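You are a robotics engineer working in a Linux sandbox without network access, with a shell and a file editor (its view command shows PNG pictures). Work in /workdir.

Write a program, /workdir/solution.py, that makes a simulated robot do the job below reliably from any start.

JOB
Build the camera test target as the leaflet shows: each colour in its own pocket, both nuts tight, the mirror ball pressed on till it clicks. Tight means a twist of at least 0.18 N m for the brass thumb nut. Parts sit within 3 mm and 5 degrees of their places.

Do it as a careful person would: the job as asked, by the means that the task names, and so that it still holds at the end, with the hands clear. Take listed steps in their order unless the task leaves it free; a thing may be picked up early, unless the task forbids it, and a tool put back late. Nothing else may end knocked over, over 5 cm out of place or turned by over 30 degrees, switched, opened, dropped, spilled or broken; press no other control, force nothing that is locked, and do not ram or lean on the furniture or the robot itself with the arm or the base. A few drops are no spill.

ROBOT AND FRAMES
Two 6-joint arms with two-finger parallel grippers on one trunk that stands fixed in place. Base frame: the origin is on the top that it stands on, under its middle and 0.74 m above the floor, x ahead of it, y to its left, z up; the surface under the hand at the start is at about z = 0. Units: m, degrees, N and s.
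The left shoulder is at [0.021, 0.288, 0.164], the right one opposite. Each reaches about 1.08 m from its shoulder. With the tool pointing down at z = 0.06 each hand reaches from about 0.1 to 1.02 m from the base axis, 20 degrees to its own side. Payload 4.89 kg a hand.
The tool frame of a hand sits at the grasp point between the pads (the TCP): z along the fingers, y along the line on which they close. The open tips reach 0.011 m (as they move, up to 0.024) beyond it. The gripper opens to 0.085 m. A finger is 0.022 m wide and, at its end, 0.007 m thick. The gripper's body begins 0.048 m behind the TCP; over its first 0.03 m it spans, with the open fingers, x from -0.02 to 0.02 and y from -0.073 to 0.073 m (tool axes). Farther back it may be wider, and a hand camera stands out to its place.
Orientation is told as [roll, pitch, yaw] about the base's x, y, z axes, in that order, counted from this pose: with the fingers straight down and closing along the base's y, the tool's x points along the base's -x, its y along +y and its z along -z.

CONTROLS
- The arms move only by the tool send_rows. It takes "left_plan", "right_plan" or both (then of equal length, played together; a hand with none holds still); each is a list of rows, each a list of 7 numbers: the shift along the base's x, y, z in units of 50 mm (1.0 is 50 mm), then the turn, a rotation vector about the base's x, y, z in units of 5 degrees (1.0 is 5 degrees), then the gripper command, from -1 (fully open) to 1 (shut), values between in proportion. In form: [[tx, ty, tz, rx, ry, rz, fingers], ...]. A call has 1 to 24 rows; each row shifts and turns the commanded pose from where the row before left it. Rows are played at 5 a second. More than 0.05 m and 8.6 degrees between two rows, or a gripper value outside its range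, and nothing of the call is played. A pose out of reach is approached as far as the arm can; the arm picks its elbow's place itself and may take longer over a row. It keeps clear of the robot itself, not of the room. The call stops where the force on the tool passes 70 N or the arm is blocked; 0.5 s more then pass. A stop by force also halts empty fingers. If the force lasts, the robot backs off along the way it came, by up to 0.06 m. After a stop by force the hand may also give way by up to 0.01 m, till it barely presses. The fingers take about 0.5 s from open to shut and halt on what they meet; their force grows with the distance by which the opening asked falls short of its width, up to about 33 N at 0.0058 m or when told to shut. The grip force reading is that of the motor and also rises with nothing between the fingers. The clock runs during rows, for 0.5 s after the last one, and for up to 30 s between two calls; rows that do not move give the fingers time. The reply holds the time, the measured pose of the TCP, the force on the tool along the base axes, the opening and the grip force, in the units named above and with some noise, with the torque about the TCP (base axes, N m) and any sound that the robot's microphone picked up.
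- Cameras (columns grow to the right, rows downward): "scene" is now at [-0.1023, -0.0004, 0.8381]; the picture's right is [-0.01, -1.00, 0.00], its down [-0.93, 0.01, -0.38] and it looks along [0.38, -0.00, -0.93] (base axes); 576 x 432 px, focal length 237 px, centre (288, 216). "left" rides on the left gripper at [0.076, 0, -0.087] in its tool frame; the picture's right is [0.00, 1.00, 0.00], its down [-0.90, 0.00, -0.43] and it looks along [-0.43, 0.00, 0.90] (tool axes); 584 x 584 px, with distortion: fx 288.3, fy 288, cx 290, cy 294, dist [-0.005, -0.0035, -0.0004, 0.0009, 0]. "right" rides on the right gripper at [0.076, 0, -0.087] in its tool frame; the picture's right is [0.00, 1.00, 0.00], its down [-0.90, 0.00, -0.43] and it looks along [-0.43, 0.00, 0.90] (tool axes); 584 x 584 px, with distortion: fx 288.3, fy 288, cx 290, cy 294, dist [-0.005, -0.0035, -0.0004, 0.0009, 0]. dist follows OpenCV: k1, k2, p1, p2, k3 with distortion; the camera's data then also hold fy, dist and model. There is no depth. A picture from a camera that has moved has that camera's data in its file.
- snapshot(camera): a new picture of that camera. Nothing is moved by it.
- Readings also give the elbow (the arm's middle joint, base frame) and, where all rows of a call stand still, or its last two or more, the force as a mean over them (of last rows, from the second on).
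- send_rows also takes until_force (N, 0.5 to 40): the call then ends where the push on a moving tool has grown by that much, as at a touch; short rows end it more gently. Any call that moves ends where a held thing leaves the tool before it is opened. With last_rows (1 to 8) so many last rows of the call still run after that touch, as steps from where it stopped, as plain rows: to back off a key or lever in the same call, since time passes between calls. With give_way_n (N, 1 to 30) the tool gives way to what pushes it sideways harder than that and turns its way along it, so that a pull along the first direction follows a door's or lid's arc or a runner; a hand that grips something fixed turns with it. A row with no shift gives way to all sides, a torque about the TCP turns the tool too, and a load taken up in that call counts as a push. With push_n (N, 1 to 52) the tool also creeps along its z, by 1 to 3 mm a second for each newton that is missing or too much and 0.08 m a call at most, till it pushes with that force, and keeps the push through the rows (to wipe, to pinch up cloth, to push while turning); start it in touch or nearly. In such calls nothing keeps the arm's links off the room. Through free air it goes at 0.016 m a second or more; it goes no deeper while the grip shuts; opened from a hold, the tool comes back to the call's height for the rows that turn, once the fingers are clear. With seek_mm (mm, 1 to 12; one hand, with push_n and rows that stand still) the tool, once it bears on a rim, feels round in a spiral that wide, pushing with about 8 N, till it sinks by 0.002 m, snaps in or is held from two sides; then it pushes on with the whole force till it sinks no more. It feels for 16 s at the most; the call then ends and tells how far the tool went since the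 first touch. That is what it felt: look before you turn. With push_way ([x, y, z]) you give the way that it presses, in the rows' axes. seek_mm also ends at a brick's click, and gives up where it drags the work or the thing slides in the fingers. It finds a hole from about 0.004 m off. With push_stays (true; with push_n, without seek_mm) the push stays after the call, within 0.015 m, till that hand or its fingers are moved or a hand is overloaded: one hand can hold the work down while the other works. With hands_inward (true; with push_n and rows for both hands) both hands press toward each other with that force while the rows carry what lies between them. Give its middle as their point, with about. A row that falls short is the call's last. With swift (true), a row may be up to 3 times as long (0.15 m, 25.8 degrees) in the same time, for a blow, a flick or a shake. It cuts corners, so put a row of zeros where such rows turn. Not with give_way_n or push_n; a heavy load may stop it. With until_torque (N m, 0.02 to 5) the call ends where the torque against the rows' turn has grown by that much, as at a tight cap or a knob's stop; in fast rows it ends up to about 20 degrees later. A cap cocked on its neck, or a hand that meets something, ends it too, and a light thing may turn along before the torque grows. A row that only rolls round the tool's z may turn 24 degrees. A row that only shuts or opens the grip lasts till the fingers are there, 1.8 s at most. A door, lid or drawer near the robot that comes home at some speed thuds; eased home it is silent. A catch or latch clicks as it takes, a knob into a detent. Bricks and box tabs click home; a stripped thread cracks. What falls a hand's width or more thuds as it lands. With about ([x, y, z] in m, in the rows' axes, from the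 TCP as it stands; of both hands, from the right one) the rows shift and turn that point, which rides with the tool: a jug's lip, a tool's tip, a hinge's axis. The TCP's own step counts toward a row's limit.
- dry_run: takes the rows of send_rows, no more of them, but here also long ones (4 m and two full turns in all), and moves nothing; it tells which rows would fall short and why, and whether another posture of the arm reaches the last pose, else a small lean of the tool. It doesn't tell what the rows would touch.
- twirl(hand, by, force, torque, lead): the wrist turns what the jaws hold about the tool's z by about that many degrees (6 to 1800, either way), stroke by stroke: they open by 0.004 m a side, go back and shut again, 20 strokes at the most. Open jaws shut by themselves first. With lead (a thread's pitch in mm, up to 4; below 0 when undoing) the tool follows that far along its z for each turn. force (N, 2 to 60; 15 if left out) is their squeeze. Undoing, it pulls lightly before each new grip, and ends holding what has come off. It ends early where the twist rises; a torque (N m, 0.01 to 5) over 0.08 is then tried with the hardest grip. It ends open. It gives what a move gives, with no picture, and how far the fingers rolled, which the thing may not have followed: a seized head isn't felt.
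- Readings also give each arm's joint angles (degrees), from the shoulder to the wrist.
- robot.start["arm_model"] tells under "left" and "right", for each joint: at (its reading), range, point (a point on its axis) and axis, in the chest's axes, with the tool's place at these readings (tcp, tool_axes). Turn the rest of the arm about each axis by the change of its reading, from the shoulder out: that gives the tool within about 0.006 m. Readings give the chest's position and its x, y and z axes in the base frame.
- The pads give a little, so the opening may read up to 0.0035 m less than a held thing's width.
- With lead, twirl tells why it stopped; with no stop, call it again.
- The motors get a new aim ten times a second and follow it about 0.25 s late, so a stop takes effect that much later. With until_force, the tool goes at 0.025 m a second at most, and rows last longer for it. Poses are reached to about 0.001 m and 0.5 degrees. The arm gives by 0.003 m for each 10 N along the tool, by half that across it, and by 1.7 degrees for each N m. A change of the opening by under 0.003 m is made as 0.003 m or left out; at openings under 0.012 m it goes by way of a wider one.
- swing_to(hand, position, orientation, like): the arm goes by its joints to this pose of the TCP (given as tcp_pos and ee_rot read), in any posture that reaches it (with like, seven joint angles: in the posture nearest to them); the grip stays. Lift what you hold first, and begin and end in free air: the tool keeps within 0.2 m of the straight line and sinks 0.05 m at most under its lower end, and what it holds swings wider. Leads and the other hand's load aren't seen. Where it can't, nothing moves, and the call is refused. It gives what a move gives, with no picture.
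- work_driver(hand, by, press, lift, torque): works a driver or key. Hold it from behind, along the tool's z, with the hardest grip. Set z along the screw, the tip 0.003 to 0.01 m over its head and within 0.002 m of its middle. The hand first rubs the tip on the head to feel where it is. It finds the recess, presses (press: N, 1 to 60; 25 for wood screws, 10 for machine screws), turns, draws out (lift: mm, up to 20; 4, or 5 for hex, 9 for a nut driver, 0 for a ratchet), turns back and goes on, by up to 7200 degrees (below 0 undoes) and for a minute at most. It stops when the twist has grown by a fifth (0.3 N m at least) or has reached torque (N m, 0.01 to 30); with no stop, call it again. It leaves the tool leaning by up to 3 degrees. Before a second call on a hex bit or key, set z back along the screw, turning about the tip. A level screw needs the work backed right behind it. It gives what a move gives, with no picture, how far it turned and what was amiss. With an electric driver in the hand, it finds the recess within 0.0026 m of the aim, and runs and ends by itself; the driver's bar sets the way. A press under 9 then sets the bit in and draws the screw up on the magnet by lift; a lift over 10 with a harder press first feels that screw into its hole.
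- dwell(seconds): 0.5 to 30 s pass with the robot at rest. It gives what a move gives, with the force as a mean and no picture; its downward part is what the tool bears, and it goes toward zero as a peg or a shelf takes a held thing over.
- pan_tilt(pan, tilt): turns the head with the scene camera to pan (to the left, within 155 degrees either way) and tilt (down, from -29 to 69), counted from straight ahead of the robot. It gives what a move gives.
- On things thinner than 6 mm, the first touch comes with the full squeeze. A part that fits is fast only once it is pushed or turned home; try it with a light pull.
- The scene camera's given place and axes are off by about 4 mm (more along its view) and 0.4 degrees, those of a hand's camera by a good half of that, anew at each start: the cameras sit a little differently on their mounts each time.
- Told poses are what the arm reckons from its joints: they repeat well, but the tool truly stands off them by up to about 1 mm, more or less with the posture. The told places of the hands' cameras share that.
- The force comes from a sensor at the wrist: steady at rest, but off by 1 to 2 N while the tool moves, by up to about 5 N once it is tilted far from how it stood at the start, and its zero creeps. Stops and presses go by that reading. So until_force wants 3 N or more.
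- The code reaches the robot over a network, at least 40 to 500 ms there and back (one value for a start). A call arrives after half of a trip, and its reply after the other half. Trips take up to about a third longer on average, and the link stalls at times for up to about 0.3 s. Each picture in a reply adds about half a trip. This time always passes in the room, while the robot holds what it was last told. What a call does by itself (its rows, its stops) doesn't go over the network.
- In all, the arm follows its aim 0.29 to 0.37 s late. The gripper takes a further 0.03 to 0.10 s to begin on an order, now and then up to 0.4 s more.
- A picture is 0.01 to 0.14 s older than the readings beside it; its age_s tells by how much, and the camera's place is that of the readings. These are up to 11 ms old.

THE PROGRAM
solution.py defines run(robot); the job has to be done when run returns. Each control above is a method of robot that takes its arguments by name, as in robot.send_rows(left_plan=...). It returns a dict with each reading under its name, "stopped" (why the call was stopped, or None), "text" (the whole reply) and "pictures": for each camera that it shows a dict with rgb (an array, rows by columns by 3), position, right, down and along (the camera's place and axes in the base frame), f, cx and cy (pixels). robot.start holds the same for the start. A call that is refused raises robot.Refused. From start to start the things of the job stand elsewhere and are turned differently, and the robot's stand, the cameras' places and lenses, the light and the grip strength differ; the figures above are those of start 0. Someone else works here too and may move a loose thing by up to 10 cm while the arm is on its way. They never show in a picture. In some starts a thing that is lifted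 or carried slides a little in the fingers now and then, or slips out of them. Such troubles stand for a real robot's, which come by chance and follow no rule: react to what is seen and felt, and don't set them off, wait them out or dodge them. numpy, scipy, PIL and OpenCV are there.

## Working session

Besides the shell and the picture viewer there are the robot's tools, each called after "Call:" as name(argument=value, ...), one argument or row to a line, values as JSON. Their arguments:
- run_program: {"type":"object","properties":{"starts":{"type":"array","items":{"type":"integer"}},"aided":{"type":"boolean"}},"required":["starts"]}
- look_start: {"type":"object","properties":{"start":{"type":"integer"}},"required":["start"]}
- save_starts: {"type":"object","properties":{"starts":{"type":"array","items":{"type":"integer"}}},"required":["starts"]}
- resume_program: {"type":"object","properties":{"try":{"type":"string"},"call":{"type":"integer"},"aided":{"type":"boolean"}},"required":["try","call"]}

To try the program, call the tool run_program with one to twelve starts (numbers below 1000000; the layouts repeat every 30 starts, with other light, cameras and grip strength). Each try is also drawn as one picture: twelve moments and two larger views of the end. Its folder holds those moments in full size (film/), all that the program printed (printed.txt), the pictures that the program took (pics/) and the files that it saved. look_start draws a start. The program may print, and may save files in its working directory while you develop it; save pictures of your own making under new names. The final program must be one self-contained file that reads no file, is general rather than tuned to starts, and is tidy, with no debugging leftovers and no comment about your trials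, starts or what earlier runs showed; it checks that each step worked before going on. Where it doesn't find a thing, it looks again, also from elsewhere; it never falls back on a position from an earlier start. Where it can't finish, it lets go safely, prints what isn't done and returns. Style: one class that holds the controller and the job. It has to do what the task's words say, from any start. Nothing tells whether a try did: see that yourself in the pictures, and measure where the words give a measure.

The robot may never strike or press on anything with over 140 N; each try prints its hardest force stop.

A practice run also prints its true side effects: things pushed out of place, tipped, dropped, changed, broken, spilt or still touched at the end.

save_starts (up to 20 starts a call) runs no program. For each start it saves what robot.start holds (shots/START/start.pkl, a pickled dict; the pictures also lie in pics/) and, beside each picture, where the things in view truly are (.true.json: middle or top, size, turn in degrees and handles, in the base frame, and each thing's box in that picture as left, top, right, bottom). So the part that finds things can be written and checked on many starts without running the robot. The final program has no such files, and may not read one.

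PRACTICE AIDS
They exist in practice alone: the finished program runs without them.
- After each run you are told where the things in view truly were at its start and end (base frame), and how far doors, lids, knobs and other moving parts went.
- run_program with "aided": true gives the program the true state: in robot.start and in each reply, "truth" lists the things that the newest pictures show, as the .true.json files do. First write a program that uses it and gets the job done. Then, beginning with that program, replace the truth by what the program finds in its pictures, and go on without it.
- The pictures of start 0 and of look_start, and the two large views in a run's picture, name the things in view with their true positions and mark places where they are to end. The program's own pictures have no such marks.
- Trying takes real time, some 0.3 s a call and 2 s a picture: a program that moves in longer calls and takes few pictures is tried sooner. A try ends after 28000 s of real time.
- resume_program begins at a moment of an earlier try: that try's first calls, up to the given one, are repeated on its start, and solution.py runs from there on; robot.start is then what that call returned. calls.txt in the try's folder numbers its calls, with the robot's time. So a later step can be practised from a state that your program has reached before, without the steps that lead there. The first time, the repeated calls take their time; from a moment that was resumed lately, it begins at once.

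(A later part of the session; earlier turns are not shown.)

```bash
cd /workdir && cat runs/025_start3/log.txt | tail -30 | cut -c1-400; cat src/p4_job.py
```

```text
(np.float64(85.0), np.float64(-80.0)) (0.038, -5.0, [-166.0])
spun (0.033, -118.0, [-165.0])
1908 [0.03, 0.03, 0.05, 0.02, 0.05, 0.03, 0.03, 0.05, 0.05, 0.03, 0.02, 0.0] (0.032, 62.0, [-165.0])
2088 [0.01, 0.03, 0.07, 0.13, 0.2, 0.25, 0.45, 0.37, 0.22, 0.12, 0.11, 0.01, 0.36, 0.26, 0.23, 0.1, 0.03, 0.41] (0.032, -7.0, [-165.0])
2253 [0.03, 0.41, 0.29, 0.22, 0.14, 0.01, 0.49, 0.34, 0.25, 0.2, 0.06, -0.04, 0.37, 0.28, 0.18, 0.11, -0.01, 0.4] (0.033, -7.0, [-166.0])
2419 [-0.02, 0.41, 0.31, 0.22, 0.12, 0.03, 0.51, 0.31, 0.26, 0.17, 0.05, 0.28, 0.33, 0.28, 0.19, 0.08, 0.01, 0.43] (0.032, -8.0, [-166.0])
2585 [0.03, 0.42, 0.31, 0.21, 0.17, 0.05, 0.46, 0.37, 0.26, 0.19, 0.09, -0.04, 0.37, 0.31, 0.23, 0.12, 0.06, -0.03, 0.38] (0.032, -10.0, [-168.0])
2757 [0.08, -0.04, 0.35, 0.27, 0.2, 0.06, 0.01, 0.35, 0.28, 0.19, 0.14, -0.02, 0.43, 0.3, 0.24, 0.15, 0.09, 0.06, 0.49, 0.43] (0.032, -9.0, [-167.0])
2929 [0.05, 0.44, 0.36, 0.27, 0.13, 0.09, -0.05, 0.34, 0.27, 0.17, 0.1, -0.04, 0.34, 0.31, 0.2, 0.11, -0.02, 0.37] (0.032, -8.0, [-166.0])
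3095 [-0.02, 0.42, 0.34, 0.21, 0.18, 0.08, -0.01, 0.42, 0.29, 0.23, 0.09, -0.01, 0.44, 0.28, 0.25, 0.13, 0.04, 0.42] (0.032, -7.0, [-165.0])
3261 [0.04, 0.42, 0.37, 0.23, 0.19, 0.06, -0.06, 0.39, 0.27, 0.24, 0.12, 0.0, 0.41, 0.33, 0.23, 0.15, 0.09, 0.2, 0.43] (0.032, -7.0, [-165.0])
    # ---------------------------------------------------------------- handling

    def grips(self, hand, name, place, lean, opening):
        """The poses with this lean that take the part at this place, each with its cost, cheapest first."""
        kind, (low, high) = kind_of(name), YAW_RANGE[hand]
        square, period = closing_yaw(kind, place)
        yaws = wrap(square) + period * np.arange(-4, 5) if period else np.arange(low, high, 15)
        cloud, ranked = self.obstacles(but=name), []
        for yaw in yaws[(yaws >= low) & (yaws <= high)]:
            pose = grip_pose(kind, place, yaw, lean)
            strain = self.strain(hand, pose)
            hold = carried(inverse(tool_frame(pose)) @ place, (0, 0, PARTS[kind].hold))
            if strain < 25 and (not toppled(place) or hold[2] < fingertip_reach(PARTS[kind].width) + 0.0005):
                spoilt = sum(np.abs((pose - other) / [0.02, 0.02, 0.02, 90, 90, 20]).max() < 1 for other in self.spoilt)
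                ranked.append(SimpleNamespace(pose=pose, cost=(
                    5 * self.crowding(pose, opening, cloud) + self.rear_risk(pose, opening) + 0.3 * strain
                    + abs(yaw + 10 * SIDE[hand]) / 25 + 10 * spoilt)))
        return sorted(ranked, key=lambda grip: grip.cost)

    def seat_grips(self, hand, name, lean):
        """The grips that seat a part which the hand holds upright at this lean; none if that is too steep."""
        part = PARTS[kind_of(name)]
        if not min(part.leans) - 8 < lean < max(part.leans) + 8:
            return []
        return self.grips(hand, name, self.base @ frame(SEATS[name]), lean, part.release)

    def first_in_reach(self, hand, grips):
        lifted = raised(self.aim[hand], 0.05)
        return next((grip.pose for grip in grips[:8] if self.reachable(hand, lifted, raised(grip.pose, 0.1), grip.pose)), None)

    def plan_grip(self, hand, name, place):
        """The pose in which to take the part: one that suits its seat too, or else one in which to shift it."""
        part, plans, puts = PARTS[kind_of(name)], [], {}
        for lean in np.linspace(*LEAN_RANGE, 12) if toppled(place) else part.leans:
            for take in self.grips(hand, name, place, lean, part.approach)[:4]:
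                upright = round(upright_lean(inverse(tool_frame(take.pose)) @ place)) if toppled(place) else lean
                if upright not in puts:
                    puts[upright] = self.seat_grips(hand, name, upright)
                if puts[upright]:
                    rank = np.abs(np.subtract(part.leans, upright)).argmin()
                    plans.append((take.cost + 2 * rank + puts[upright][0].cost, [take], puts[upright]))
                plans.append((take.cost + 60 + abs(upright - np.clip(upright, *LEAN_RANGE)) / 2, [take]))
        for _, *stages in sorted(plans, key=lambda plan: plan[0])[:40]:
            if all(self.first_in_reach(hand, grips) is not None for grips in stages):
                return stages[0][0].pose
        raise RuntimeError("it is out of reach")

    def close_look(self, hand, name, place, hover):
        """Pictures from near by that, with the one from the hover, show the part from different sides."""
        kind = kind_of(name)
        point = carried(place, (0, 0, PARTS[kind].face or 0.025))
        eye = carried(tool_frame(hover), self.mount[hand][:3, 3])
        slant, count = (45, 2) if kind == "ball" else (25, 1 + toppled(place))
        return self.look_round(hand, point, slant, count, [eye], 0.24 if kind == "mask" else 0.205)

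    def pick(self, hand, name):
        kind = kind_of(name)
        part = PARTS[kind]
        self.work_with(hand)
        place = planned = self.places[name]
        grip = self.plan_grip(hand, name, place)
        lean = grip[4]
        rise = 0.048 if kind == "ball" else 0.035
        views = self.close_look(hand, name, place, raised(grip, rise))
        place = self.locate(views, kind, place)
        if self.rating(views, kind, place) < 0.9 * part.plain:
            raise RuntimeError("it isn't where it was")
        self.travel(hand, raised(grip_pose(kind, place, grip[5], lean), rise), opening=part.approach)
        views.append(self.look(hand))
        place = self.locate(views, kind, place)
        if (self.rating(views[-1:], kind, place) < 0.8 * part.plain or self.misfit(name, views, place) > 1
                or angle_between(place[:3, 2], planned[:3, 2]) > 25):
            raise RuntimeError("it isn't where it was")
        square, period = closing_yaw(kind, place)
        grip = grip_pose(kind, place, grip[5] + (wrap(square - grip[5], period) if period else 0), lean)
        self.spoilt.append(grip)
        self.move(hand, raised(grip, rise - 0.008))
        self.move(hand, grip, until_force=5)
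        if self.measured(hand)[2] > grip[2] + 0.004:
            raise RuntimeError("the fingers met something")
        if self.reading["stopped"]:
            self.move(hand, raised(self.aim[hand], 0.002))
        self.move(hand, opening=0)
        self.held = SimpleNamespace(name=name, kind=kind, source=place, pose=self.measured(hand),
                                    place=self.centred(kind, inverse(tool_frame(self.measured(hand))) @ place))
        del self.places[name]
        self.check_hold(hand)
        self.note("closed")
        self.move(hand, raised(self.aim[hand], 0.015), step=0.008)
        self.check_hold(hand)
        self.spoilt.pop()
        self.note("lifted")

    @staticmethod
    def centred(kind, held):
        """The part's place in the tool frame once the jaws have squared it up between them."""
        hold = (0, 0, PARTS[kind].hold)
        squared = frame(carried(held, hold) * [1, 0, 1], (0, np.arctan2(held[0, 2], held[2, 2]), 0))
        return squared @ frame(np.negative(hold))

    def check_hold(self, hand):
        if abs(self.gap(hand) - PARTS[self.held.kind].width) > 0.004:
            raise RuntimeError("it isn't in the fingers")

    def carry(self, hand, goal):
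        """Brings the held part to the goal, no higher than it needs to clear what lies on the way."""
        cloud = self.obstacles()
        start, way = self.aim[hand][:2], goal[:2] - self.aim[hand][:2]
        along = np.clip((cloud[:, :2] - start) @ way / (way @ way + 1e-9), 0, 1)
        near = np.linalg.norm(cloud[:, :2] - start - along[:, None] * way, axis=1) < PARTS[self.held.kind].radius + 0.06
        hanging = max(pose[2] - carried(tool_frame(pose) @ self.held.place, PARTS[self.held.kind].body)[:, 2].min()
                      for pose in (self.aim[hand], (self.aim[hand] + goal) / 2, goal))
        self.travel(hand, goal, level=cloud[near, 2].max(initial=0.03) + 0.012 + hanging)
        self.check_hold(hand)

    def follow_held(self, view):
        """Sees how the part now lies between the fingers, and strikes it out of the picture."""
        held, part = self.held, PARTS[self.held.kind]
        was = view.tool @ held.place
        pivot = was @ frame((0, 0, part.hold))
        shape, close = held.kind, SimpleNamespace(**vars(view))
        if held.kind == "block":
            shape, close.free = "held block", np.ones_like(view.free)
        drop, pitch = {"nut": (0.0003, 0.02), "ball": (0.003, 0.1)}.get(held.kind, (0.003, 0.05))
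        place = self.fit([close], shape, was, (0.0005, 0.0006, drop / 6, 0.003, pitch / 4, 0.003), (2.5, 1.5, 1.5), pivot)
        rating = self.rating([close], shape, place)
        for x, z in ((0, 0), (0.003, 0), (-0.003, 0), (0.007, 0), (-0.007, 0), (0, -1.5 * drop)):
            guess = pivot @ frame((x, 0, z)) @ inverse(pivot) @ was
            slid = self.fit([close], shape, guess, (0.003, 0.0006, drop, 0.005, pitch, 0.005), (8, 5, 3, 2, 1.5), pivot)
            if self.rating([close], shape, slid) > rating + 0.04:
                place, rating = slid, self.rating([close], shape, slid) - 0.04
        if rating < (0.5 if held.kind == "nut" else 0.7) * part.plain:
            raise RuntimeError("it lies askew in the fingers")
        held.place = inverse(view.tool) @ place
        self.strike_out(view, carried(place, part.body), 4)

    def seat_pose(self, name, near):
        """The hand's pose, nearest to `near`, that brings the held part onto its seat."""
        seat = facing(self.base @ frame(SEATS[name]), near[5], PARTS[kind_of(name)].period)
        return pose_of(seat @ inverse(self.held.place), near)

    def line_up(self, hand, name):
        """Carries the held part over its seat and looks at both; returns the pose that seats it."""
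        part = PARTS[self.held.kind]
        for _ in range(3):
            grips = self.seat_grips(hand, name, upright_lean(self.held.place))
            near = self.first_in_reach(hand, grips)
            if near is None:
                raise RuntimeError("its seat is out of reach" if grips else "it has to be set upright first")
            goal = self.seat_pose(name, near)
            self.carry(hand, raised(goal, part.lead + 0.018))
            view = self.look(hand)
            self.follow_held(view)
            place = self.fit([view], "base", self.base, (0.0005, 0.0005, 0.0002, 0.0005, 0.0005, 0.001), (3, 2, 1.5, 1.5))
            rating, share = self.agreement(view, "base", place)
            if share < 0.04 or rating > 0.5:
                self.base = place
                return self.seat_pose(name, goal)
            self.search_base(hand)
        raise RuntimeError("the base isn't plain to see")

    def above_seat(self, hand, name):
        return (tool_frame(self.measured(hand)) @ self.held.place)[2, 3] - SEATS[name][2]

    def put(self, hand, name):
        """Lowers the held part into its seat, feeling for the way in if it lands on the rim."""
        part = PARTS[self.held.kind]
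        self.clicked = False
        for attempt in range(4):
            goal = self.line_up(hand, name)
            self.move(hand, raised(goal, part.lead + 0.005), rest=2)
            self.move(hand, raised(goal, part.lead + 0.004), rest=1)
            self.move(hand, raised(goal, -0.004), until_force=5)
            self.check_hold(hand)
            home = -0.004 < self.above_seat(hand, name) < part.play
            if self.held.kind == "nut":
                home = self.feel_for_hole(hand) and abs(self.above_seat(hand, name)) < 0.007
            elif attempt and not home:
                self.feel_for_hole(hand)
                home = -0.004 < self.above_seat(hand, name) < part.play
            if name == "ball":
                home = self.clicked or (home and self.press_on(hand))
            if home:
                self.move(hand, opening=part.release)
                self.held = None
                self.move(hand, raised(self.aim[hand], 0.05))
                return
            self.move(hand, raised(self.aim[hand], 0.015))
        raise RuntimeError("it doesn't go into its seat")

    def press_on(self, hand):
        """Pushes the held ball down its pin; whether it clicked."""
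        for force in (18, 28):
            if not self.clicked:
                self.move(hand, raised(self.aim[hand], -0.014), until_force=force)
        return self.clicked

    def feel_for_hole(self, hand):
        """Slides the held part about on the rim that it bears on; whether it found its way in."""
        stopped = self.move(hand, rest=3, push_n=9, seek_mm=4, push_way=[0, 0, -1])
        self.aim[hand] = self.measured(hand)
        return "held from two sides" in (stopped or "")

    def set_down(self, hand):
        """Sets the held part down where it or another first lay, as upright as the hand can hold it."""
        held, part = self.held, PARTS[self.held.kind]
        lean = np.clip(upright_lean(held.place), *LEAN_RANGE)
        choices = []
        for name, home in self.homes.items():
            on_floor = kind_of(name) in ("block", "nut") and held.kind != "mask"
            if (name == held.name or on_floor) and all(apart(home, other) > 0.045 for other in self.known_places().values()):
                for grip in self.grips(hand, held.name, levelled(home), lean, part.release)[:3]:
                    points = carried(tool_frame(grip.pose) @ held.place, np.vstack([(0, 0, part.hold), part.body]))
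                    grip.pose[:3] += home[:3, 3] - [*points[0, :2], points[:, 2].min()]
                    grip.cost += 20 * np.linalg.norm(grip.pose[:2] - self.aim[hand][:2])
                    choices.append(grip)
        goal = self.first_in_reach(hand, sorted(choices, key=lambda grip: grip.cost))
        goal = held.pose if goal is None else goal
        self.carry(hand, raised(goal, 0.02))
        self.move(hand, raised(goal, -0.012), until_force=4)

    def let_go(self, hand):
        """Frees the hand and lifts it clear."""
        if self.held is not None and self.gap(hand) > 0.006:
            try:
                self.set_down(hand)
            except RuntimeError as trouble:
                print(f"{self.held.name}: {trouble}")
                if self.gap(hand) > 0.006:
                    self.move(hand, raised(self.aim[hand], -self.aim[hand][2]), until_force=4)
        self.held = None
        self.move(hand, opening=max(self.opening[hand], min(self.gap(hand) + 0.012, OPEN), 0.04))
        self.move(hand, raised(self.aim[hand], np.clip(0.13 - self.aim[hand][2], 0, 0.1)))

    def sits(self, name, views):
        """Whether the pictures show the part on its seat."""
        kind = kind_of(name)
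        shape = "sunk block" if kind == "block" else kind
        seat = self.base @ frame(SEATS[name])
        place = self.locate(views, shape, seat)
        off = inverse(seat) @ place
        least = max(PARTS[kind].plain, self.rating(views, "pocket", seat) if kind == "block" else 0)
        if (self.rating(views, shape, place) < least or self.off_colour(name, views, place) > 1
                or np.linalg.norm(off[:3, 3]) > 0.003 or tilt(off) > (2 if kind == "mask" else 7)):
            return False
        if name == "mask":
            self.mask_on_base = inverse(self.base) @ place
        return True

    def confirm(self, hand, name):
        """Sees that the part sits: from both sides of the base and, if that leaves a doubt, from close by."""
        self.seated.add(name)
        if name == "mask":
            self.mask_on_base = frame(SEATS[name])
        if self.sits(name, self.look_at_base(hand, both_sides=True, toward=SEATS[name])):
            return
        middle = middle_of(kind_of(name), self.base @ frame(SEATS[name]))
        if not self.sits(name, self.look_round(hand, middle, 30, 3, distance=0.25 if name == "mask" else 0.21)):
            raise RuntimeError("it doesn't sit right")

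    def clear_pocket(self, hand, name):
        """Takes another block that lies in this one's pocket back to the tray."""
        for other in POCKETS:
            if other != name and other in self.places and apart(self.places[other], self.base @ frame(SEATS[name])) < 0.03:
                self.pick(hand, other)
                self.let_go(hand)

    def install(self, name):
        """Takes the part from wherever it lies to its seat, and sees that it sits."""
        hands = ["right", "left"] if name in POCKETS else ["left", "right"]
        y = 0.25 * SIDE[hands[0]]
        for _ in range(10):
            hand = hands[0]
            try:
                if name not in self.places:
                    self.search(hand, name, y)
                y = self.places[name][1, 3]
                self.clear_pocket(hand, name)
                self.pick(hand, name)
                self.put(hand, name)
                y = self.base[1, 3]
                return self.confirm(hand, name)
            except RuntimeError as trouble:
                print(f"{name}: {trouble}")
                if self.held is not None and self.gap(hand) < 0.006:
                    y = self.aim[hand][1]
                self.let_go(hand)
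                self.seated.discard(name)
                self.places.pop(name, None)
                if name == "mask":
                    self.mask_on_base = None
                if "reach" in str(trouble):
                    hands.reverse()
        raise RuntimeError(f"the {name} isn't in its place")

    # ---------------------------------------------------------------- screwing

    def nut_place(self, name):
        return self.base @ frame((*SEATS[name][:2], max(self.nut_levels[name], NUT_DOWN)))

    def over_nut(self, hand, name):
        """Brings the hand down round the nut; returns the yaws between which it is free to turn there."""
        self.look_at_base(hand)
        cloud, (low, high) = self.obstacles(but=name), YAW_RANGE[hand]
        spans = []
        for sweep in (165, 120, 75):
            for start in np.arange(high - 10, low + sweep, -15):
                poses = [grip_pose("nut", self.nut_place(name), yaw, 0) for yaw in np.linspace(start, start - sweep, 8)]
                risk = max(self.rear_risk(pose, 0.034) + 3 * self.crowding(pose, 0.034, cloud) for pose in poses)
                spans.append((risk + abs(start - sweep / 2) / 30 - sweep / 20, poses))
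        for _, poses in sorted(spans, key=lambda span: span[0]):
            if self.reachable(hand, raised(self.aim[hand], 0.05), raised(poses[0], 0.05), *poses):
                self.travel(hand, raised(poses[0], 0.03), level=0.1, opening=0.036)
                self.move(hand, poses[0], until_force=5)
                if self.measured(hand)[2] > poses[0][2] + 0.004:
                    raise RuntimeError("the fingers met something")
                return poses[0][5], poses[-1][5]
        raise RuntimeError("it is out of reach")

    def regrip_nut(self, hand, name, yaw, opening):
        if self.opening[hand] < 0.03:
            self.move(hand, opening=0.034)
        self.move(hand, grip_pose("nut", self.nut_place(name), yaw, 0), turn=22)
        self.move(hand, opening=opening)
        if abs(self.gap(hand) - PARTS["nut"].width) > 0.004 or self.reading[hand + "_gripper_force"] < 10:
            raise RuntimeError("it isn't between the fingers")

    def turn_nut(self, hand, name, by, **options):
        """Turns the gripped nut clockwise, following it down its thread."""
        yaw = self.aim[hand][5]
        stopped = self.move(hand, self.aim[hand] - [0, 0, PITCH * by / 360, 0, 0, by], **options)
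        self.nut_levels[name] -= PITCH * (yaw - self.aim[hand][5]) / 360
        if stopped:
            raise RuntimeError(f"the hand stopped in turning it ({stopped})")

    def spin(self, hand, name, first, last):
        """Spins the nut down till it nearly bears on the mask."""
        while self.nut_levels[name] > NUT_SNUG + 0.0001:
            self.regrip_nut(hand, name, first, 0.022)
            self.turn_nut(hand, name, min(first - last, (self.nut_levels[name] - NUT_SNUG) / PITCH * 360), turn=22)

    def twist(self, hand, name, first, last, torque):
        """Turns the nut in small steps till it holds against this twist; False if it doesn't within a turn."""
        start = self.nut_levels[name]
        while start - self.nut_levels[name] < 0.8 * PITCH:
            self.regrip_nut(hand, name, first, 0)
            rest, twists = self.reading[hand + "_torque"][2], [0.0]
            while self.aim[hand][5] > last:
                self.turn_nut(hand, name, 15 if twists[-1] < 0.06 else 7, rest=1)
                twists.append(self.reading[hand + "_torque"][2] - rest)
                if min(twists[-2:]) > torque or twists[-1] > 1.4 * torque + 0.05:
                    self.note(name, np.round(twists, 2).tolist())
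                    return True
            self.note(name, np.round(twists, 2).tolist())
        return False

    def on_stud(self, hand, name):
        """Whether the nut is to be seen on its stud; notes at what level."""
        self.look_at_base(hand)
        guess = self.nut_place(name)
        views = self.look_round(hand, middle_of("nut", guess), 30, 3)
        place = self.resting_place(views, "nut", middle_of("nut", guess), 0)
        found = self.misfit(name, views, place) < 1 and apart(place, guess) < 0.004 and not toppled(place)
        if found:
            self.nut_levels[name] = place[2, 3]
        return found

    def work_nut(self, name, torque):
        """Sets the nut on, spins it down and twists it, as far as it needs; whether it then holds this torque."""
        if name not in self.seated:
            self.install(name)
            self.nut_levels[name] = SEATS[name][2]
        hand = "left"
        try:
            span = self.over_nut(hand, name)
            self.spin(hand, name, *span)
            holds = torque == 0 or self.twist(hand, name, *span, torque)
            self.move(hand, opening=0.036)
            self.move(hand, raised(self.aim[hand], 0.04))
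        except RuntimeError as trouble:
            print(f"{name}: {trouble}")
            self.let_go(hand)
            if not self.on_stud(hand, name):
                self.seated.discard(name)
            return False
        return holds

    def screw_nuts(self):
        """Brings both nuts down and tightens them by turns, so that the mask stays level."""
        for torque in (0, 0.09, TIGHT, TIGHT):
            waiting = list(STUDS)
            for _ in range(10):
                waiting = [name for name in waiting if not self.work_nut(name, torque)]
            if waiting:
                raise RuntimeError(f"the {waiting[0]} isn't tight")

    # ---------------------------------------------------------------- the job

    def note(self, *words):
        pass

    def get_ready(self):
        for hand in SIDE:
            self.move(hand, raised(self.aim[hand], max(0.38 - self.aim[hand][2], 0)))
            self.park(hand)
        for hand, kinds in (("left", ("mask", "nut", "ball")), ("right", ("block",))):
            self.calibrate(hand)
            views, area = next(self.surveys(hand, 0.25 * SIDE[hand]))
            for kind in kinds:
                self.note_parts(views, area, kind)

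    def fill_pockets(self):
        for _ in range(3):
            for name in POCKETS:
                if name not in self.seated:
                    self.install(name)
            views = self.look_at_base("right", both_sides=True)
            self.seated = {name for name in POCKETS if self.sits(name, views)}
            grey, white = (self.top_colour(views, "block", self.base @ frame(SEATS[name])).sum()
                           for name in ("grey block", "white block"))
            if grey > 1.3 * white:
                self.seated -= {"grey block", "white block"}
            if len(self.seated) == len(POCKETS):
                return
        raise RuntimeError("not every block sits in its pocket")

    def build(self):
        steps = [("the pockets filled", self.fill_pockets), ("the mask laid on", lambda: self.install("mask")),
                 ("both nuts tight", self.screw_nuts), ("the mirror ball pressed on", lambda: self.install("ball"))]
        try:
            self.get_ready()
            while steps:
                steps[0][1]()
                steps.pop(0)
        except (RuntimeError, self.robot.Refused) as trouble:
            print(f"Stopped: {trouble}. Not done: {', '.join(label for label, _ in steps)}.")
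            if self.working:
                self.let_go(self.working)
        else:
            print("The camera test target is built.")
        if self.working:
            self.park(self.working)


def run(robot):
    TargetBuilder(robot).build()
```

```bash
cd /workdir && cat src/p0_head.py src/p0b_parts.py src/p1_motion.py
```

```text
"""Builds the camera test target: six colour blocks, the window mask, two thumb nuts and the mirror ball.

A hand's pose is [x, y, z, roll, pitch, yaw] in m and degrees. A part's place is a 4 x 4 frame at the
middle of its foot. The base's own x runs along its long side and its y toward the stars.
"""
import itertools
import re
from types import SimpleNamespace

import cv2
import numpy as np
from scipy.optimize import least_squares, linear_sum_assignment
from scipy.spatial.transform import Rotation

SIDE = {"left": 1, "right": -1}
FINGERS_DOWN = np.diag([-1.0, 1.0, -1.0])
OPEN = 0.085
YAW_RANGE = {"left": (-165, 95), "right": (-95, 165)}
ARM_AXIS = {"left": (0.06, 0.42), "right": (0.06, -0.42)}
LEAN_RANGE = (-35, 62)
WRIST = (0, 0, -0.242)
CLEAR_RAY = np.array([-0.096, 0.0, 0.995])

PLATE_TOP = 0.017
POCKETS = {
    "blue block": (0.056, 0.004, 0.010), "green block": (0.0, 0.004, 0.010), "red block": (-0.056, 0.004, 0.010),
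    "yellow block": (0.056, -0.052, 0.010), "grey block": (0.0, -0.052, 0.010), "white block": (-0.056, -0.052, 0.010),
}
STUDS = {"first nut": (-0.104, -0.024, 0.038), "second nut": (0.104, -0.024, 0.038)}
SEATS = {**POCKETS, "mask": (0.0, -0.024, 0.028), **STUDS, "ball": (0.0, 0.066, 0.028)}
COLOURS = {  # red, green and blue, as shares of the star labels' white
    "blue block": (0.21, 0.28, 0.68), "green block": (0.21, 0.64, 0.30), "red block": (0.74, 0.19, 0.18),
    "yellow block": (0.92, 0.77, 0.12), "grey block": (0.52, 0.52, 0.53), "white block": (0.97, 0.97, 0.96),
    **{name: (0.75, 0.56, 0.16) for name in STUDS},
}
PITCH = 0.001
NUT_SNUG = 0.0327
NUT_DOWN = 0.031
TIGHT = 0.26
BLOCK_ROUNDING = 0.0017
NUT_RADIUS = 0.0123
BALL_RADIUS = 0.020
BALL_HEIGHT = 0.042
STEM_RADIUS = 0.011


def frame(position=(0, 0, 0), turn=(0, 0, 0)):
    """The frame with this origin and this rotation vector (radians)."""
    result = np.eye(4)
    result[:3, :3] = cv2.Rodrigues(np.array(turn, float))[0]
    result[:3, 3] = position
    return result


def tool_frame(pose):
    result = frame(pose[:3])
    result[:3, :3] = Rotation.from_euler("xyz", pose[3:], degrees=True).as_matrix() @ FINGERS_DOWN
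    return result


def carried(place, points):
    """Points given in the frame `place`, told in the frame that it stands in."""
    return np.asarray(points, float) @ place[:3, :3].T + place[:3, 3]


def inverse(place):
    return np.linalg.inv(place)


def wrap(angle, period=360):
    return (angle + period / 2) % period - period / 2


def heading(place):
    return np.degrees(np.arctan2(place[1, 0], place[0, 0]))


def tilt(place):
    return np.degrees(np.arccos(np.clip(place[2, 2], -1, 1)))


def apart(first, second):
    return np.linalg.norm(first[:2, 3] - second[:2, 3])


def raised(pose, by):
    return pose + [0, 0, by, 0, 0, 0]


def corners(box):
    return np.array(list(itertools.product(*box)))


def gripper_boxes(opening):
    """Boxes in the tool frame round the fingers, their links and the palm, then the body, camera and wrist."""
    half = opening / 2
    tip = fingertip_reach(opening)
    boxes = []
    for side in (-1, 1):
        for thick, inner, outer, back, front in (
                (0.011, half, half + 0.008, tip - 0.038, tip),
                (0.012, half, half + 0.017, tip - 0.050, tip - 0.021),
                (0.018, half, min(half + 0.032, 0.073), -0.06, tip - 0.040),
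                (0.020, min(half, 0.02), 0.066, -0.07, tip - 0.056)):
            boxes.append([(-thick, thick), sorted((side * inner, side * outer)), (back, front)])
    boxes += [[(-0.02, 0.02), (-0.073, 0.073), (-0.078, -0.048)], [(-0.04, 0.04), (-0.05, 0.05), (-0.16, -0.07)],
              [(0.04, 0.10), (-0.03, 0.03), (-0.12, -0.07)], [(-0.06, 0.06), (-0.06, 0.06), (-0.31, -0.16)]]
    return np.array(boxes)


# An outline is an array of edge points, a row each: position, direction along the edge, the side from
# which it shows (zero: from all sides), and 1 for fine detail that only a close fit may use.

def rim(points, outward, shows=0):
    along = np.c_[-outward[:, 1], outward[:, 0], np.zeros(len(points))]
    return np.c_[points, along, shows * outward, np.zeros(len(points))]


def rectangle(middle, width, depth, spacing, shows=0):
    sides = []
    for outward, reach, length in (((1, 0, 0), width, depth), ((-1, 0, 0), width, depth),
                                   ((0, 1, 0), depth, width), ((0, -1, 0), depth, width)):
        along = np.linspace(0.003 - length / 2, length / 2 - 0.003, int(length / spacing))[:, None]
        points = np.add(middle, np.multiply(outward, reach / 2)) + along * [outward[1], outward[0], 0]
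        sides.append(rim(points, np.tile(outward, (len(points), 1)), shows))
    return np.vstack(sides)


def circle(middle, radius, count, shows=0):
    angles = np.arange(count) * 2 * np.pi / count
    outward = np.c_[np.cos(angles), np.sin(angles), np.zeros(count)]
    return rim(np.add(middle, radius * outward), outward, shows)


def star(middle):
    rays = np.vstack([circle(middle, radius, 36) for radius in (0.015, 0.019)])
    rays[:, 3:6] = np.c_[rays[:, 4], -rays[:, 3], rays[:, 5]]
    rays[:, 9] = 1
    return np.vstack([rays, rectangle(middle, 0.046, 0.046, 0.006)])


def placed_outline(place, outline):
    turned = outline[:, :9].reshape(-1, 3, 3) @ place[:3, :3].T
    turned[:, 0] += place[:3, 3]
    return np.c_[turned.reshape(-1, 9), outline[:, 9]]


def mask_outline():
    edges = []
    for level, shows in ((0.004, -1), (0.0, 1)):
        edges.append(rectangle((0, 0, level), 0.232, 0.112, 0.006, shows))
        edges += [rectangle((x, y, level), 0.03, 0.03, 0.006, -shows)
                  for x in (-0.056, 0, 0.056) for y in (-0.028, 0.028)]
    return np.vstack(edges)


def block_outline(eye, creases=True):
    """The block's rounded edges as seen from `eye`; creases are those between two faces in view."""
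    middle, half = np.array([0, 0, 0.009]), np.array([0.018, 0.018, 0.009]) - BLOCK_ROUNDING
    edges = []
    for along, signs in itertools.product(np.eye(3), itertools.product((-1, 1), repeat=2)):
        faces = np.eye(3)[along == 0] * np.array(signs)[:, None]
        axis = middle + half * faces.sum(0)
        seen = faces @ (eye - axis)
        crease = seen.min() > 0
        if seen.max() > 0 and (not crease or (creases and not along[2])):
            outward = faces.sum(0) if crease else np.abs(seen[::-1]) @ faces
            steps = np.arange(-half @ along + 0.0015, half @ along, 0.003)[:, None]
            points = axis + BLOCK_ROUNDING * outward / np.linalg.norm(outward) + steps * along
            edges.append(np.c_[points, np.tile([*along, 0, 0, 0, 0], (len(points), 1))])
    return np.vstack(edges)


def sunk_block_outline(eye):
    outline = block_outline(eye)
    return outline[outline[:, 2] > 0.012]


def cylinder_outline(eye, radius, low, high, rims):
    """The flanks of an upright cylinder as seen from `eye`, and its rims at the given levels."""
    edges = [circle((0, 0, level), radius, int(3000 * radius), (eye[2] > level) != (level == high)) for level in rims]
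    for side in (-1, 1):
        angle = np.arctan2(eye[1], eye[0]) + side * np.arccos(min(radius / np.hypot(*eye[:2]), 1))
        edges.append([[radius * np.cos(angle), radius * np.sin(angle), level, 0, 0, 1, 0, 0, 0, 0]
                      for level in np.arange(low + 0.0015, high - 0.001, 0.0015)])
    return np.vstack(edges)


def nut_outline(eye):
    """The knurled head, the hole and as much of the boss as the head leaves free, as seen from `eye`."""
    boss = cylinder_outline(eye, 0.007, 0, 0.006, (0,))
    if eye[2] > 0.006:
        crossing = boss[:, :2] + (eye[:2] - boss[:, :2]) * (0.006 - boss[:, 2:3]) / (eye[2] - boss[:, 2:3])
        boss = boss[np.linalg.norm(crossing, axis=1) > NUT_RADIUS + 0.001]
    hole = circle((0, 0, 0.016 * (eye[2] > 0.008)), 0.0032, 14)
    return np.vstack([cylinder_outline(eye, NUT_RADIUS, 0.0063, 0.0157, (0.0063, 0.0157)), hole, boss])


def ball_outline(eye):
    """The sphere's outline as seen from `eye`, and as much of the stem's as the sphere leaves free."""
    toward = eye - [0, 0, BALL_HEIGHT]
    facing = frame((0, 0, BALL_HEIGHT), Rotation.align_vectors([toward], [[0, 0, 1]])[0].as_rotvec())
    ratio = BALL_RADIUS / np.linalg.norm(toward)
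    sphere = circle((0, 0, BALL_RADIUS * ratio), BALL_RADIUS * np.sqrt(1 - ratio ** 2), 48)
    stem = cylinder_outline(eye, STEM_RADIUS, 0, 0.023, (0,))
    rays = (eye - stem[:, :3]) / np.linalg.norm(eye - stem[:, :3], axis=1, keepdims=True)
    free = np.linalg.norm(np.cross(toward, rays), axis=1) > BALL_RADIUS + 0.0015
    return np.vstack([placed_outline(facing, sphere), stem[free]])


def lattice(width, depth, levels, spacing):
    xs, ys = (np.linspace(-length / 2, length / 2, int(length / spacing) + 2) for length in (width, depth))
    return corners([xs, ys, levels])


def rings(*sections):
    """Points on circles about the z axis, each given by its level and radius."""
    return np.vstack([circle((0, 0, level), radius, 4 + int(700 * radius))[:, :3] for level, radius in sections])


OUTLINES = {"ball": ball_outline, "nut": nut_outline, "block": block_outline, "sunk block": sunk_block_outline,
            "held block": lambda eye: block_outline(eye, creases=False)}

# outline: edges that are searched for, those at the height `face` first; period: turn after which it looks the same;
# feet: heights at which it may stand; plain: the least rating of a real one; body: points all over it;
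# middle: its centre's height; rests: tilts in which it can lie; radius: its reach round its axis;
# width, approach, release: openings; hold: where the tool's axis crosses its own; floor: the fingertips' height
# over its foot; leans: the tool's leans about the closing line, best first;
# lead: how far above its seat it first meets the base; play: how far above its seat it counts as home.
PARTS = {
    "base": SimpleNamespace(face=0, period=360, yaw_step=2, feet=(0,), plain=0.55),
    "pocket": SimpleNamespace(outline=rectangle((0, 0, 0.007), 0.038, 0.038, 0.004)),
    "block": SimpleNamespace(
        outline=rectangle((0, 0, 0.018), 0.0355, 0.0355, 0.004),
        face=0.018, period=90, yaw_step=6, feet=(0.003, 0.010, 0.017, 0.027), plain=0.5,
        body=lattice(0.036, 0.036, (0, 0.009, 0.018), 0.008), middle=0.009, rests=(30, 90), radius=0.026,
        width=0.036, approach=0.050, release=0.043, hold=0.015, floor=0.009, leans=(0, 10, 20, 28, 35, -15, -28, 42),
        lead=0.007, play=0.002),
    "mask": SimpleNamespace(
        outline=mask_outline(), face=0.004, period=180, yaw_step=2, feet=(0.002, 0.013, 0.026, 0.036), plain=0.55,
        body=np.vstack([lattice(0.232, 0.112, (0, 0.004), 0.014), lattice(0.046, 0.012, (0.012, 0.02), 0.007)]),
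        middle=0.002, rests=(10,), radius=0.13,
        width=0.012, approach=0.030, release=0.026, hold=0.013, floor=0.007, leans=(0, 10, -10, 20, -20, 30, -30),
        lead=0.013, play=0.003),
    "nut": SimpleNamespace(
        outline=np.vstack([circle((0, 0, 0.016), NUT_RADIUS, 32), circle((0, 0, 0.016), 0.0032, 12)]),
        face=0.016, period=0, yaw_step=1, feet=(-0.002, 0.004, 0.010, 0.017, 0.024, 0.032, 0.038), plain=0.45,
        body=rings((0, 0.007), (0.006, 0.0128), (0.016, 0.0128), (0.016, 0.005)),
        middle=0.010, rests=(47, 90, 180), radius=0.013,
        width=0.025, approach=0.040, release=0.034, hold=0.011, floor=0.004, leans=(25, 30, 35, 15, 0, -15, -28, 42),
        lead=0.003, play=0.0015),
    "ball": SimpleNamespace(
        outline=circle((0, 0, BALL_HEIGHT), BALL_RADIUS, 48),
        face=0, period=0, yaw_step=1, feet=(-0.02, -0.012, -0.004, 0.004, 0.012, 0.020, 0.028), plain=0.27,
        body=rings((0, 0.011), (0.012, 0.011), (0.026, 0.012), (0.034, 0.0183), (0.042, 0.02), (0.05, 0.0183),
                   (0.058, 0.012), (0.062, 0.003)),
        middle=BALL_HEIGHT, rests=(55, 77, 100), radius=0.02,
        width=0.039, approach=0.060, release=0.055, hold=BALL_HEIGHT, floor=0.026, leans=(-10, -16, 0, -22, -28, -34),
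        lead=0.009, play=0.005),
}


def kind_of(name):
    return name.split()[-1]


def middle_of(kind, place):
    return carried(place, (0, 0, PARTS[kind].middle))


def facing(place, yaw, period):
    """The same place, told with the one of its like sides in front that is nearest to `yaw`."""
    turn = yaw - heading(place)
    return place @ frame(turn=(0, 0, np.radians(turn - wrap(turn, period) if period else turn)))


def levelled(place):
    return frame(place[:3, 3], (0, 0, np.radians(heading(place))))


def toppled(place):
    return tilt(place) > 25


def closing_yaw(kind, place):
    """A yaw at which the jaws meet the part square, and the turn after which they do so again (0: any)."""
    if toppled(place) and tilt(place) < 160 and kind != "mask":
        if kind == "block":
            side = place[:3, np.abs(place[2, :2]).argmin()]
            return np.degrees(np.arctan2(-side[0], side[1])), 180
        return np.degrees(np.arctan2(place[1, 2], place[0, 2])), 180
    return heading(place), PARTS[kind].period


def upright_lean(held):
    """The lean in which the hand holds the part upright that has this place in the tool frame."""
    return wrap(180 - np.degrees(np.arctan2(held[0, 2], held[2, 2])))


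def pose_of(tool, near):
    """The hand's pose for a tool frame, its angles unwound to lie nearest to those of the pose `near`."""
    angles = Rotation.from_matrix(tool[:3, :3] @ FINGERS_DOWN).as_euler("xyz", degrees=True)
    return np.r_[tool[:3, 3], near[3:] + wrap(angles - near[3:])]


def angle_between(first, second):
    return np.degrees(np.arctan2(np.linalg.norm(np.cross(first, second)), np.dot(first, second)))


def fingertip_reach(opening):
    return np.interp(opening, [0.03, 0.05, 0.07, OPEN], [0.024, 0.0214, 0.0165, 0.011])


def grip_depth(room, lean):
    """How far the fingertips may pass a point that has so much room under it."""
    return (room - 0.009 * abs(np.sin(np.radians(lean)))) / np.cos(np.radians(lean))


def grip_pose(kind, place, yaw, lean):
    """The hand's pose, with this yaw and lean, whose jaws lie round the part at this place."""
    part = PARTS[kind]
    hold, tool = carried(place, (0, 0, part.hold)), tool_frame([0, 0, 0, 0, lean, yaw])
    depth = grip_depth(part.hold - part.floor, lean)
    if toppled(place):
        upright = min(abs(upright_lean(inverse(tool) @ place)), 45)
        depth = min(max(grip_depth(part.hold - part.floor, upright), 0.004),
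                    grip_depth(hold[2] - carried(place, part.body)[:, 2].min() - 0.0022, lean))
    return np.r_[hold + (depth - fingertip_reach(part.width)) * tool[:3, 2], 0, lean, yaw]


class TargetBuilder:
    def __init__(self, robot):
        self.robot = robot
        self.reading = robot.start
        self.aim = {hand: np.r_[robot.start[hand + "_tcp_pos"], robot.start[hand + "_ee_rot"]] for hand in SIDE}
        self.opening = {hand: OPEN for hand in SIDE}
        self.mount = {hand: inverse(tool_frame(self.aim[hand])) @ self.camera_frame(robot.start["pictures"][hand])
                      for hand in SIDE}
        self.correction = {hand: np.eye(4) for hand in SIDE}
        self.calibrated = set()
        self.seated = set()
        self.mask_on_base = None
        self.white = {}
        self.base = None
        self.places = {}
        self.homes = {}
        self.rear = 0.385
        self.working = None
        self.held = None
        self.nut_levels = {}
        self.clicked = False
        self.spoilt = []

    # ---------------------------------------------------------------- moving

    def measured(self, hand):
        pose = np.r_[self.reading[hand + "_tcp_pos"], self.reading[hand + "_ee_rot"]]
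        pose[3:] = self.aim[hand][3:] + wrap(pose[3:] - self.aim[hand][3:])
        return pose

    def gap(self, hand):
        return self.reading[hand + "_finger_gap"]

    def path(self, hand, goals, step, turn):
        """Poses from the commanded one through the goals, at most `step` m and `turn` degrees apart."""
        poses = [self.aim[hand]]
        for goal in goals:
            start, change = poses[-1], goal - poses[-1]
            count = int(np.ceil(max(np.linalg.norm(change[:3]) / step, np.abs(change[3:]).sum() / turn, 1)))
            poses += [start + change * k / count for k in range(1, count + 1)]
        return np.array(poses)

    def rows(self, hand, poses):
        turns = Rotation.from_euler("xyz", poses[:, 3:], degrees=True)
        turns = (turns[1:] * turns[:-1].inv()).as_rotvec(degrees=True)
        fingers = np.full(len(turns), 1 - 2 * self.opening[hand] / OPEN)
        return np.c_[np.diff(poses[:, :3], axis=0) / 0.05, turns / 5, fingers].tolist()

    def move(self, hand, *goals, opening=None, step=0.045, turn=8.0, rest=0, **options):
        """Leads the hand through the goals; returns why it stopped short, or None."""
        if opening is not None:
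            self.opening[hand] = opening
        goals = list(goals or [self.aim[hand]])
        poses = self.path(hand, goals + goals[-1:] * rest, step, turn)
        for first in range(0, len(poses) - 1, 24):
            part = poses[first:first + 25]
            self.reading = self.robot.send_rows(**{hand + "_plan": self.rows(hand, part)}, **options)
            self.aim[hand] = part[-1]
            self.clicked |= re.search("heard.*(snap|click)", self.reading["text"]) is not None
            stopped = self.reading["stopped"] or ("out of reach" if "out of reach" in self.reading["text"] else None)
            if stopped:
                self.aim[hand] = self.measured(hand)
                return stopped
        error = self.measured(hand) - self.aim[hand]
        self.aim[hand] = self.aim[hand] + 0.35 * error
        return None

    def reachable(self, hand, *goals):
        poses = self.path(hand, goals, 0.25, 45)
        return "every row is in reach" in self.robot.dry_run(**{hand + "_plan": self.rows(hand, poses)})["text"]

    def view_pose(self, hand, point, angles, distance):
        """The pose from which the hand's camera has the point in the part of its picture that is free of fingers."""
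        axes = tool_frame(np.r_[0, 0, 0, angles])[:3, :3]
        return np.r_[point - axes @ (self.mount[hand][:3, 3] + distance * CLEAR_RAY), angles]

    def known_places(self):
        return {**self.places, **{name: self.base @ frame(SEATS[name]) for name in self.seated}}

    def obstacles(self, but=None):
        """Points on the base and on the parts, as far as they are known."""
        clouds = [np.empty((0, 3))]
        if self.base is not None:
            pins = [rings((0.027, 0.011 if name == "ball" else 0.006), (0.034, 0.003), (0.041, 0.003)) + [*SEATS[name][:2], 0]
                    for name in (*STUDS, "ball")]
            clouds.append(carried(self.base, np.vstack(pins + [lattice(0.236, 0.18, (PLATE_TOP - 0.003,), 0.014)])))
        clouds += [carried(place, PARTS[kind_of(name)].body) for name, place in self.known_places().items() if name != but]
        return np.vstack(clouds)

    def rear_risk(self, pose, opening):
        """How far (mm) the hand or its load reaches into the room that the leaflet and the tub may take up."""
        points = np.vstack([corners(box) for box in gripper_boxes(opening)])
        if self.held is not None:
            points = np.vstack([points, carried(self.held.place, PARTS[self.held.kind].body[::5])])
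        x, y, z = carried(tool_frame(pose), points).T
        leaflet = np.minimum.reduce([x - self.rear - 0.5 * z, 0.29 - z, 0.34 - np.abs(y)])
        tub = np.minimum.reduce([x - max(self.rear, 0.40), 0.10 - z, -0.16 - y])
        return 1000 * max(leaflet.max(), tub.max(), 0)

    def crowding(self, pose, opening, cloud):
        """How much (mm) the hand lacks of a safe distance from the points on its way down to the pose."""
        boxes = gripper_boxes(opening)
        points = np.vstack([carried(inverse(tool_frame(raised(pose, up))), cloud) for up in (0, 0.012, 0.03)])
        points = points[(points[:, 2] < 0.03) & (np.abs(points[:, :2]).max(1) < 0.11), None]
        outside = np.maximum(boxes[:, :, 0] - points, points - boxes[:, :, 1])
        distance = np.linalg.norm(np.maximum(outside, 0), axis=2) + np.minimum(outside.max(2), 0)
        return 1000 * max(0.005 - distance.min(initial=1), 0)

    def strain(self, hand, pose):
        """How much (mm) the wrist lacks of the distance that it needs from the arm's own foot."""
        wrist = carried(tool_frame(pose), WRIST)
        return 1000 * max(0.265 - np.linalg.norm(wrist[:2] - ARM_AXIS[hand]), 0)

    def route(self, hand, goal, level):
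        """Waypoints up to the level, across and down to the goal; by a bend toward the robot if that is safer."""
        start = self.aim[hand]
        high = max(level, start[2], goal[2])
        first, last = raised(start, high - start[2]), raised(goal, high - goal[2])
        routes = [[first, last, goal]]
        for x, up in ((0.28, 0.0), (0.22, 0.0), (0.28, 0.06), (0.34, 0.0)):
            middle = np.r_[x, np.clip((start[1] + goal[1]) / 2, -0.2, 0.2), high + up]
            routes.append([first, np.r_[middle, start[3:]], np.r_[middle, 0, 0, (start[5] + goal[5]) / 2],
                           np.r_[middle, goal[3:]], last, goal])
        risks = [round(max(self.rear_risk(pose, self.opening[hand]) for pose in self.path(hand, way, 0.05, 15)) / 5)
                 for way in routes]
        for k in np.argsort(risks, kind="stable"):
            if self.reachable(hand, *routes[k]):
                return routes[k]
        return None

    def travel(self, hand, goal, level=0.14, opening=None):
        """Brings the hand to rest at the goal, with the other one out of the way."""
        self.work_with(hand)
        way = self.route(hand, goal, level)
        if way is None:
            raise RuntimeError("no way leads there")
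        stopped = self.move(hand, *way, opening=opening, rest=3)
        if stopped:
            raise RuntimeError(f"the hand stopped on its way ({stopped})")

    def park(self, hand):
        goal = np.array([0.34, 0.56 * SIDE[hand], 0.37, 0, 0, 0])
        self.move(hand, *(self.route(hand, goal, 0.37) or [raised(self.aim[hand], 0.1), goal]))

    def work_with(self, hand):
        if self.working not in (None, hand):
            self.park(self.working)
        self.working = hand
```

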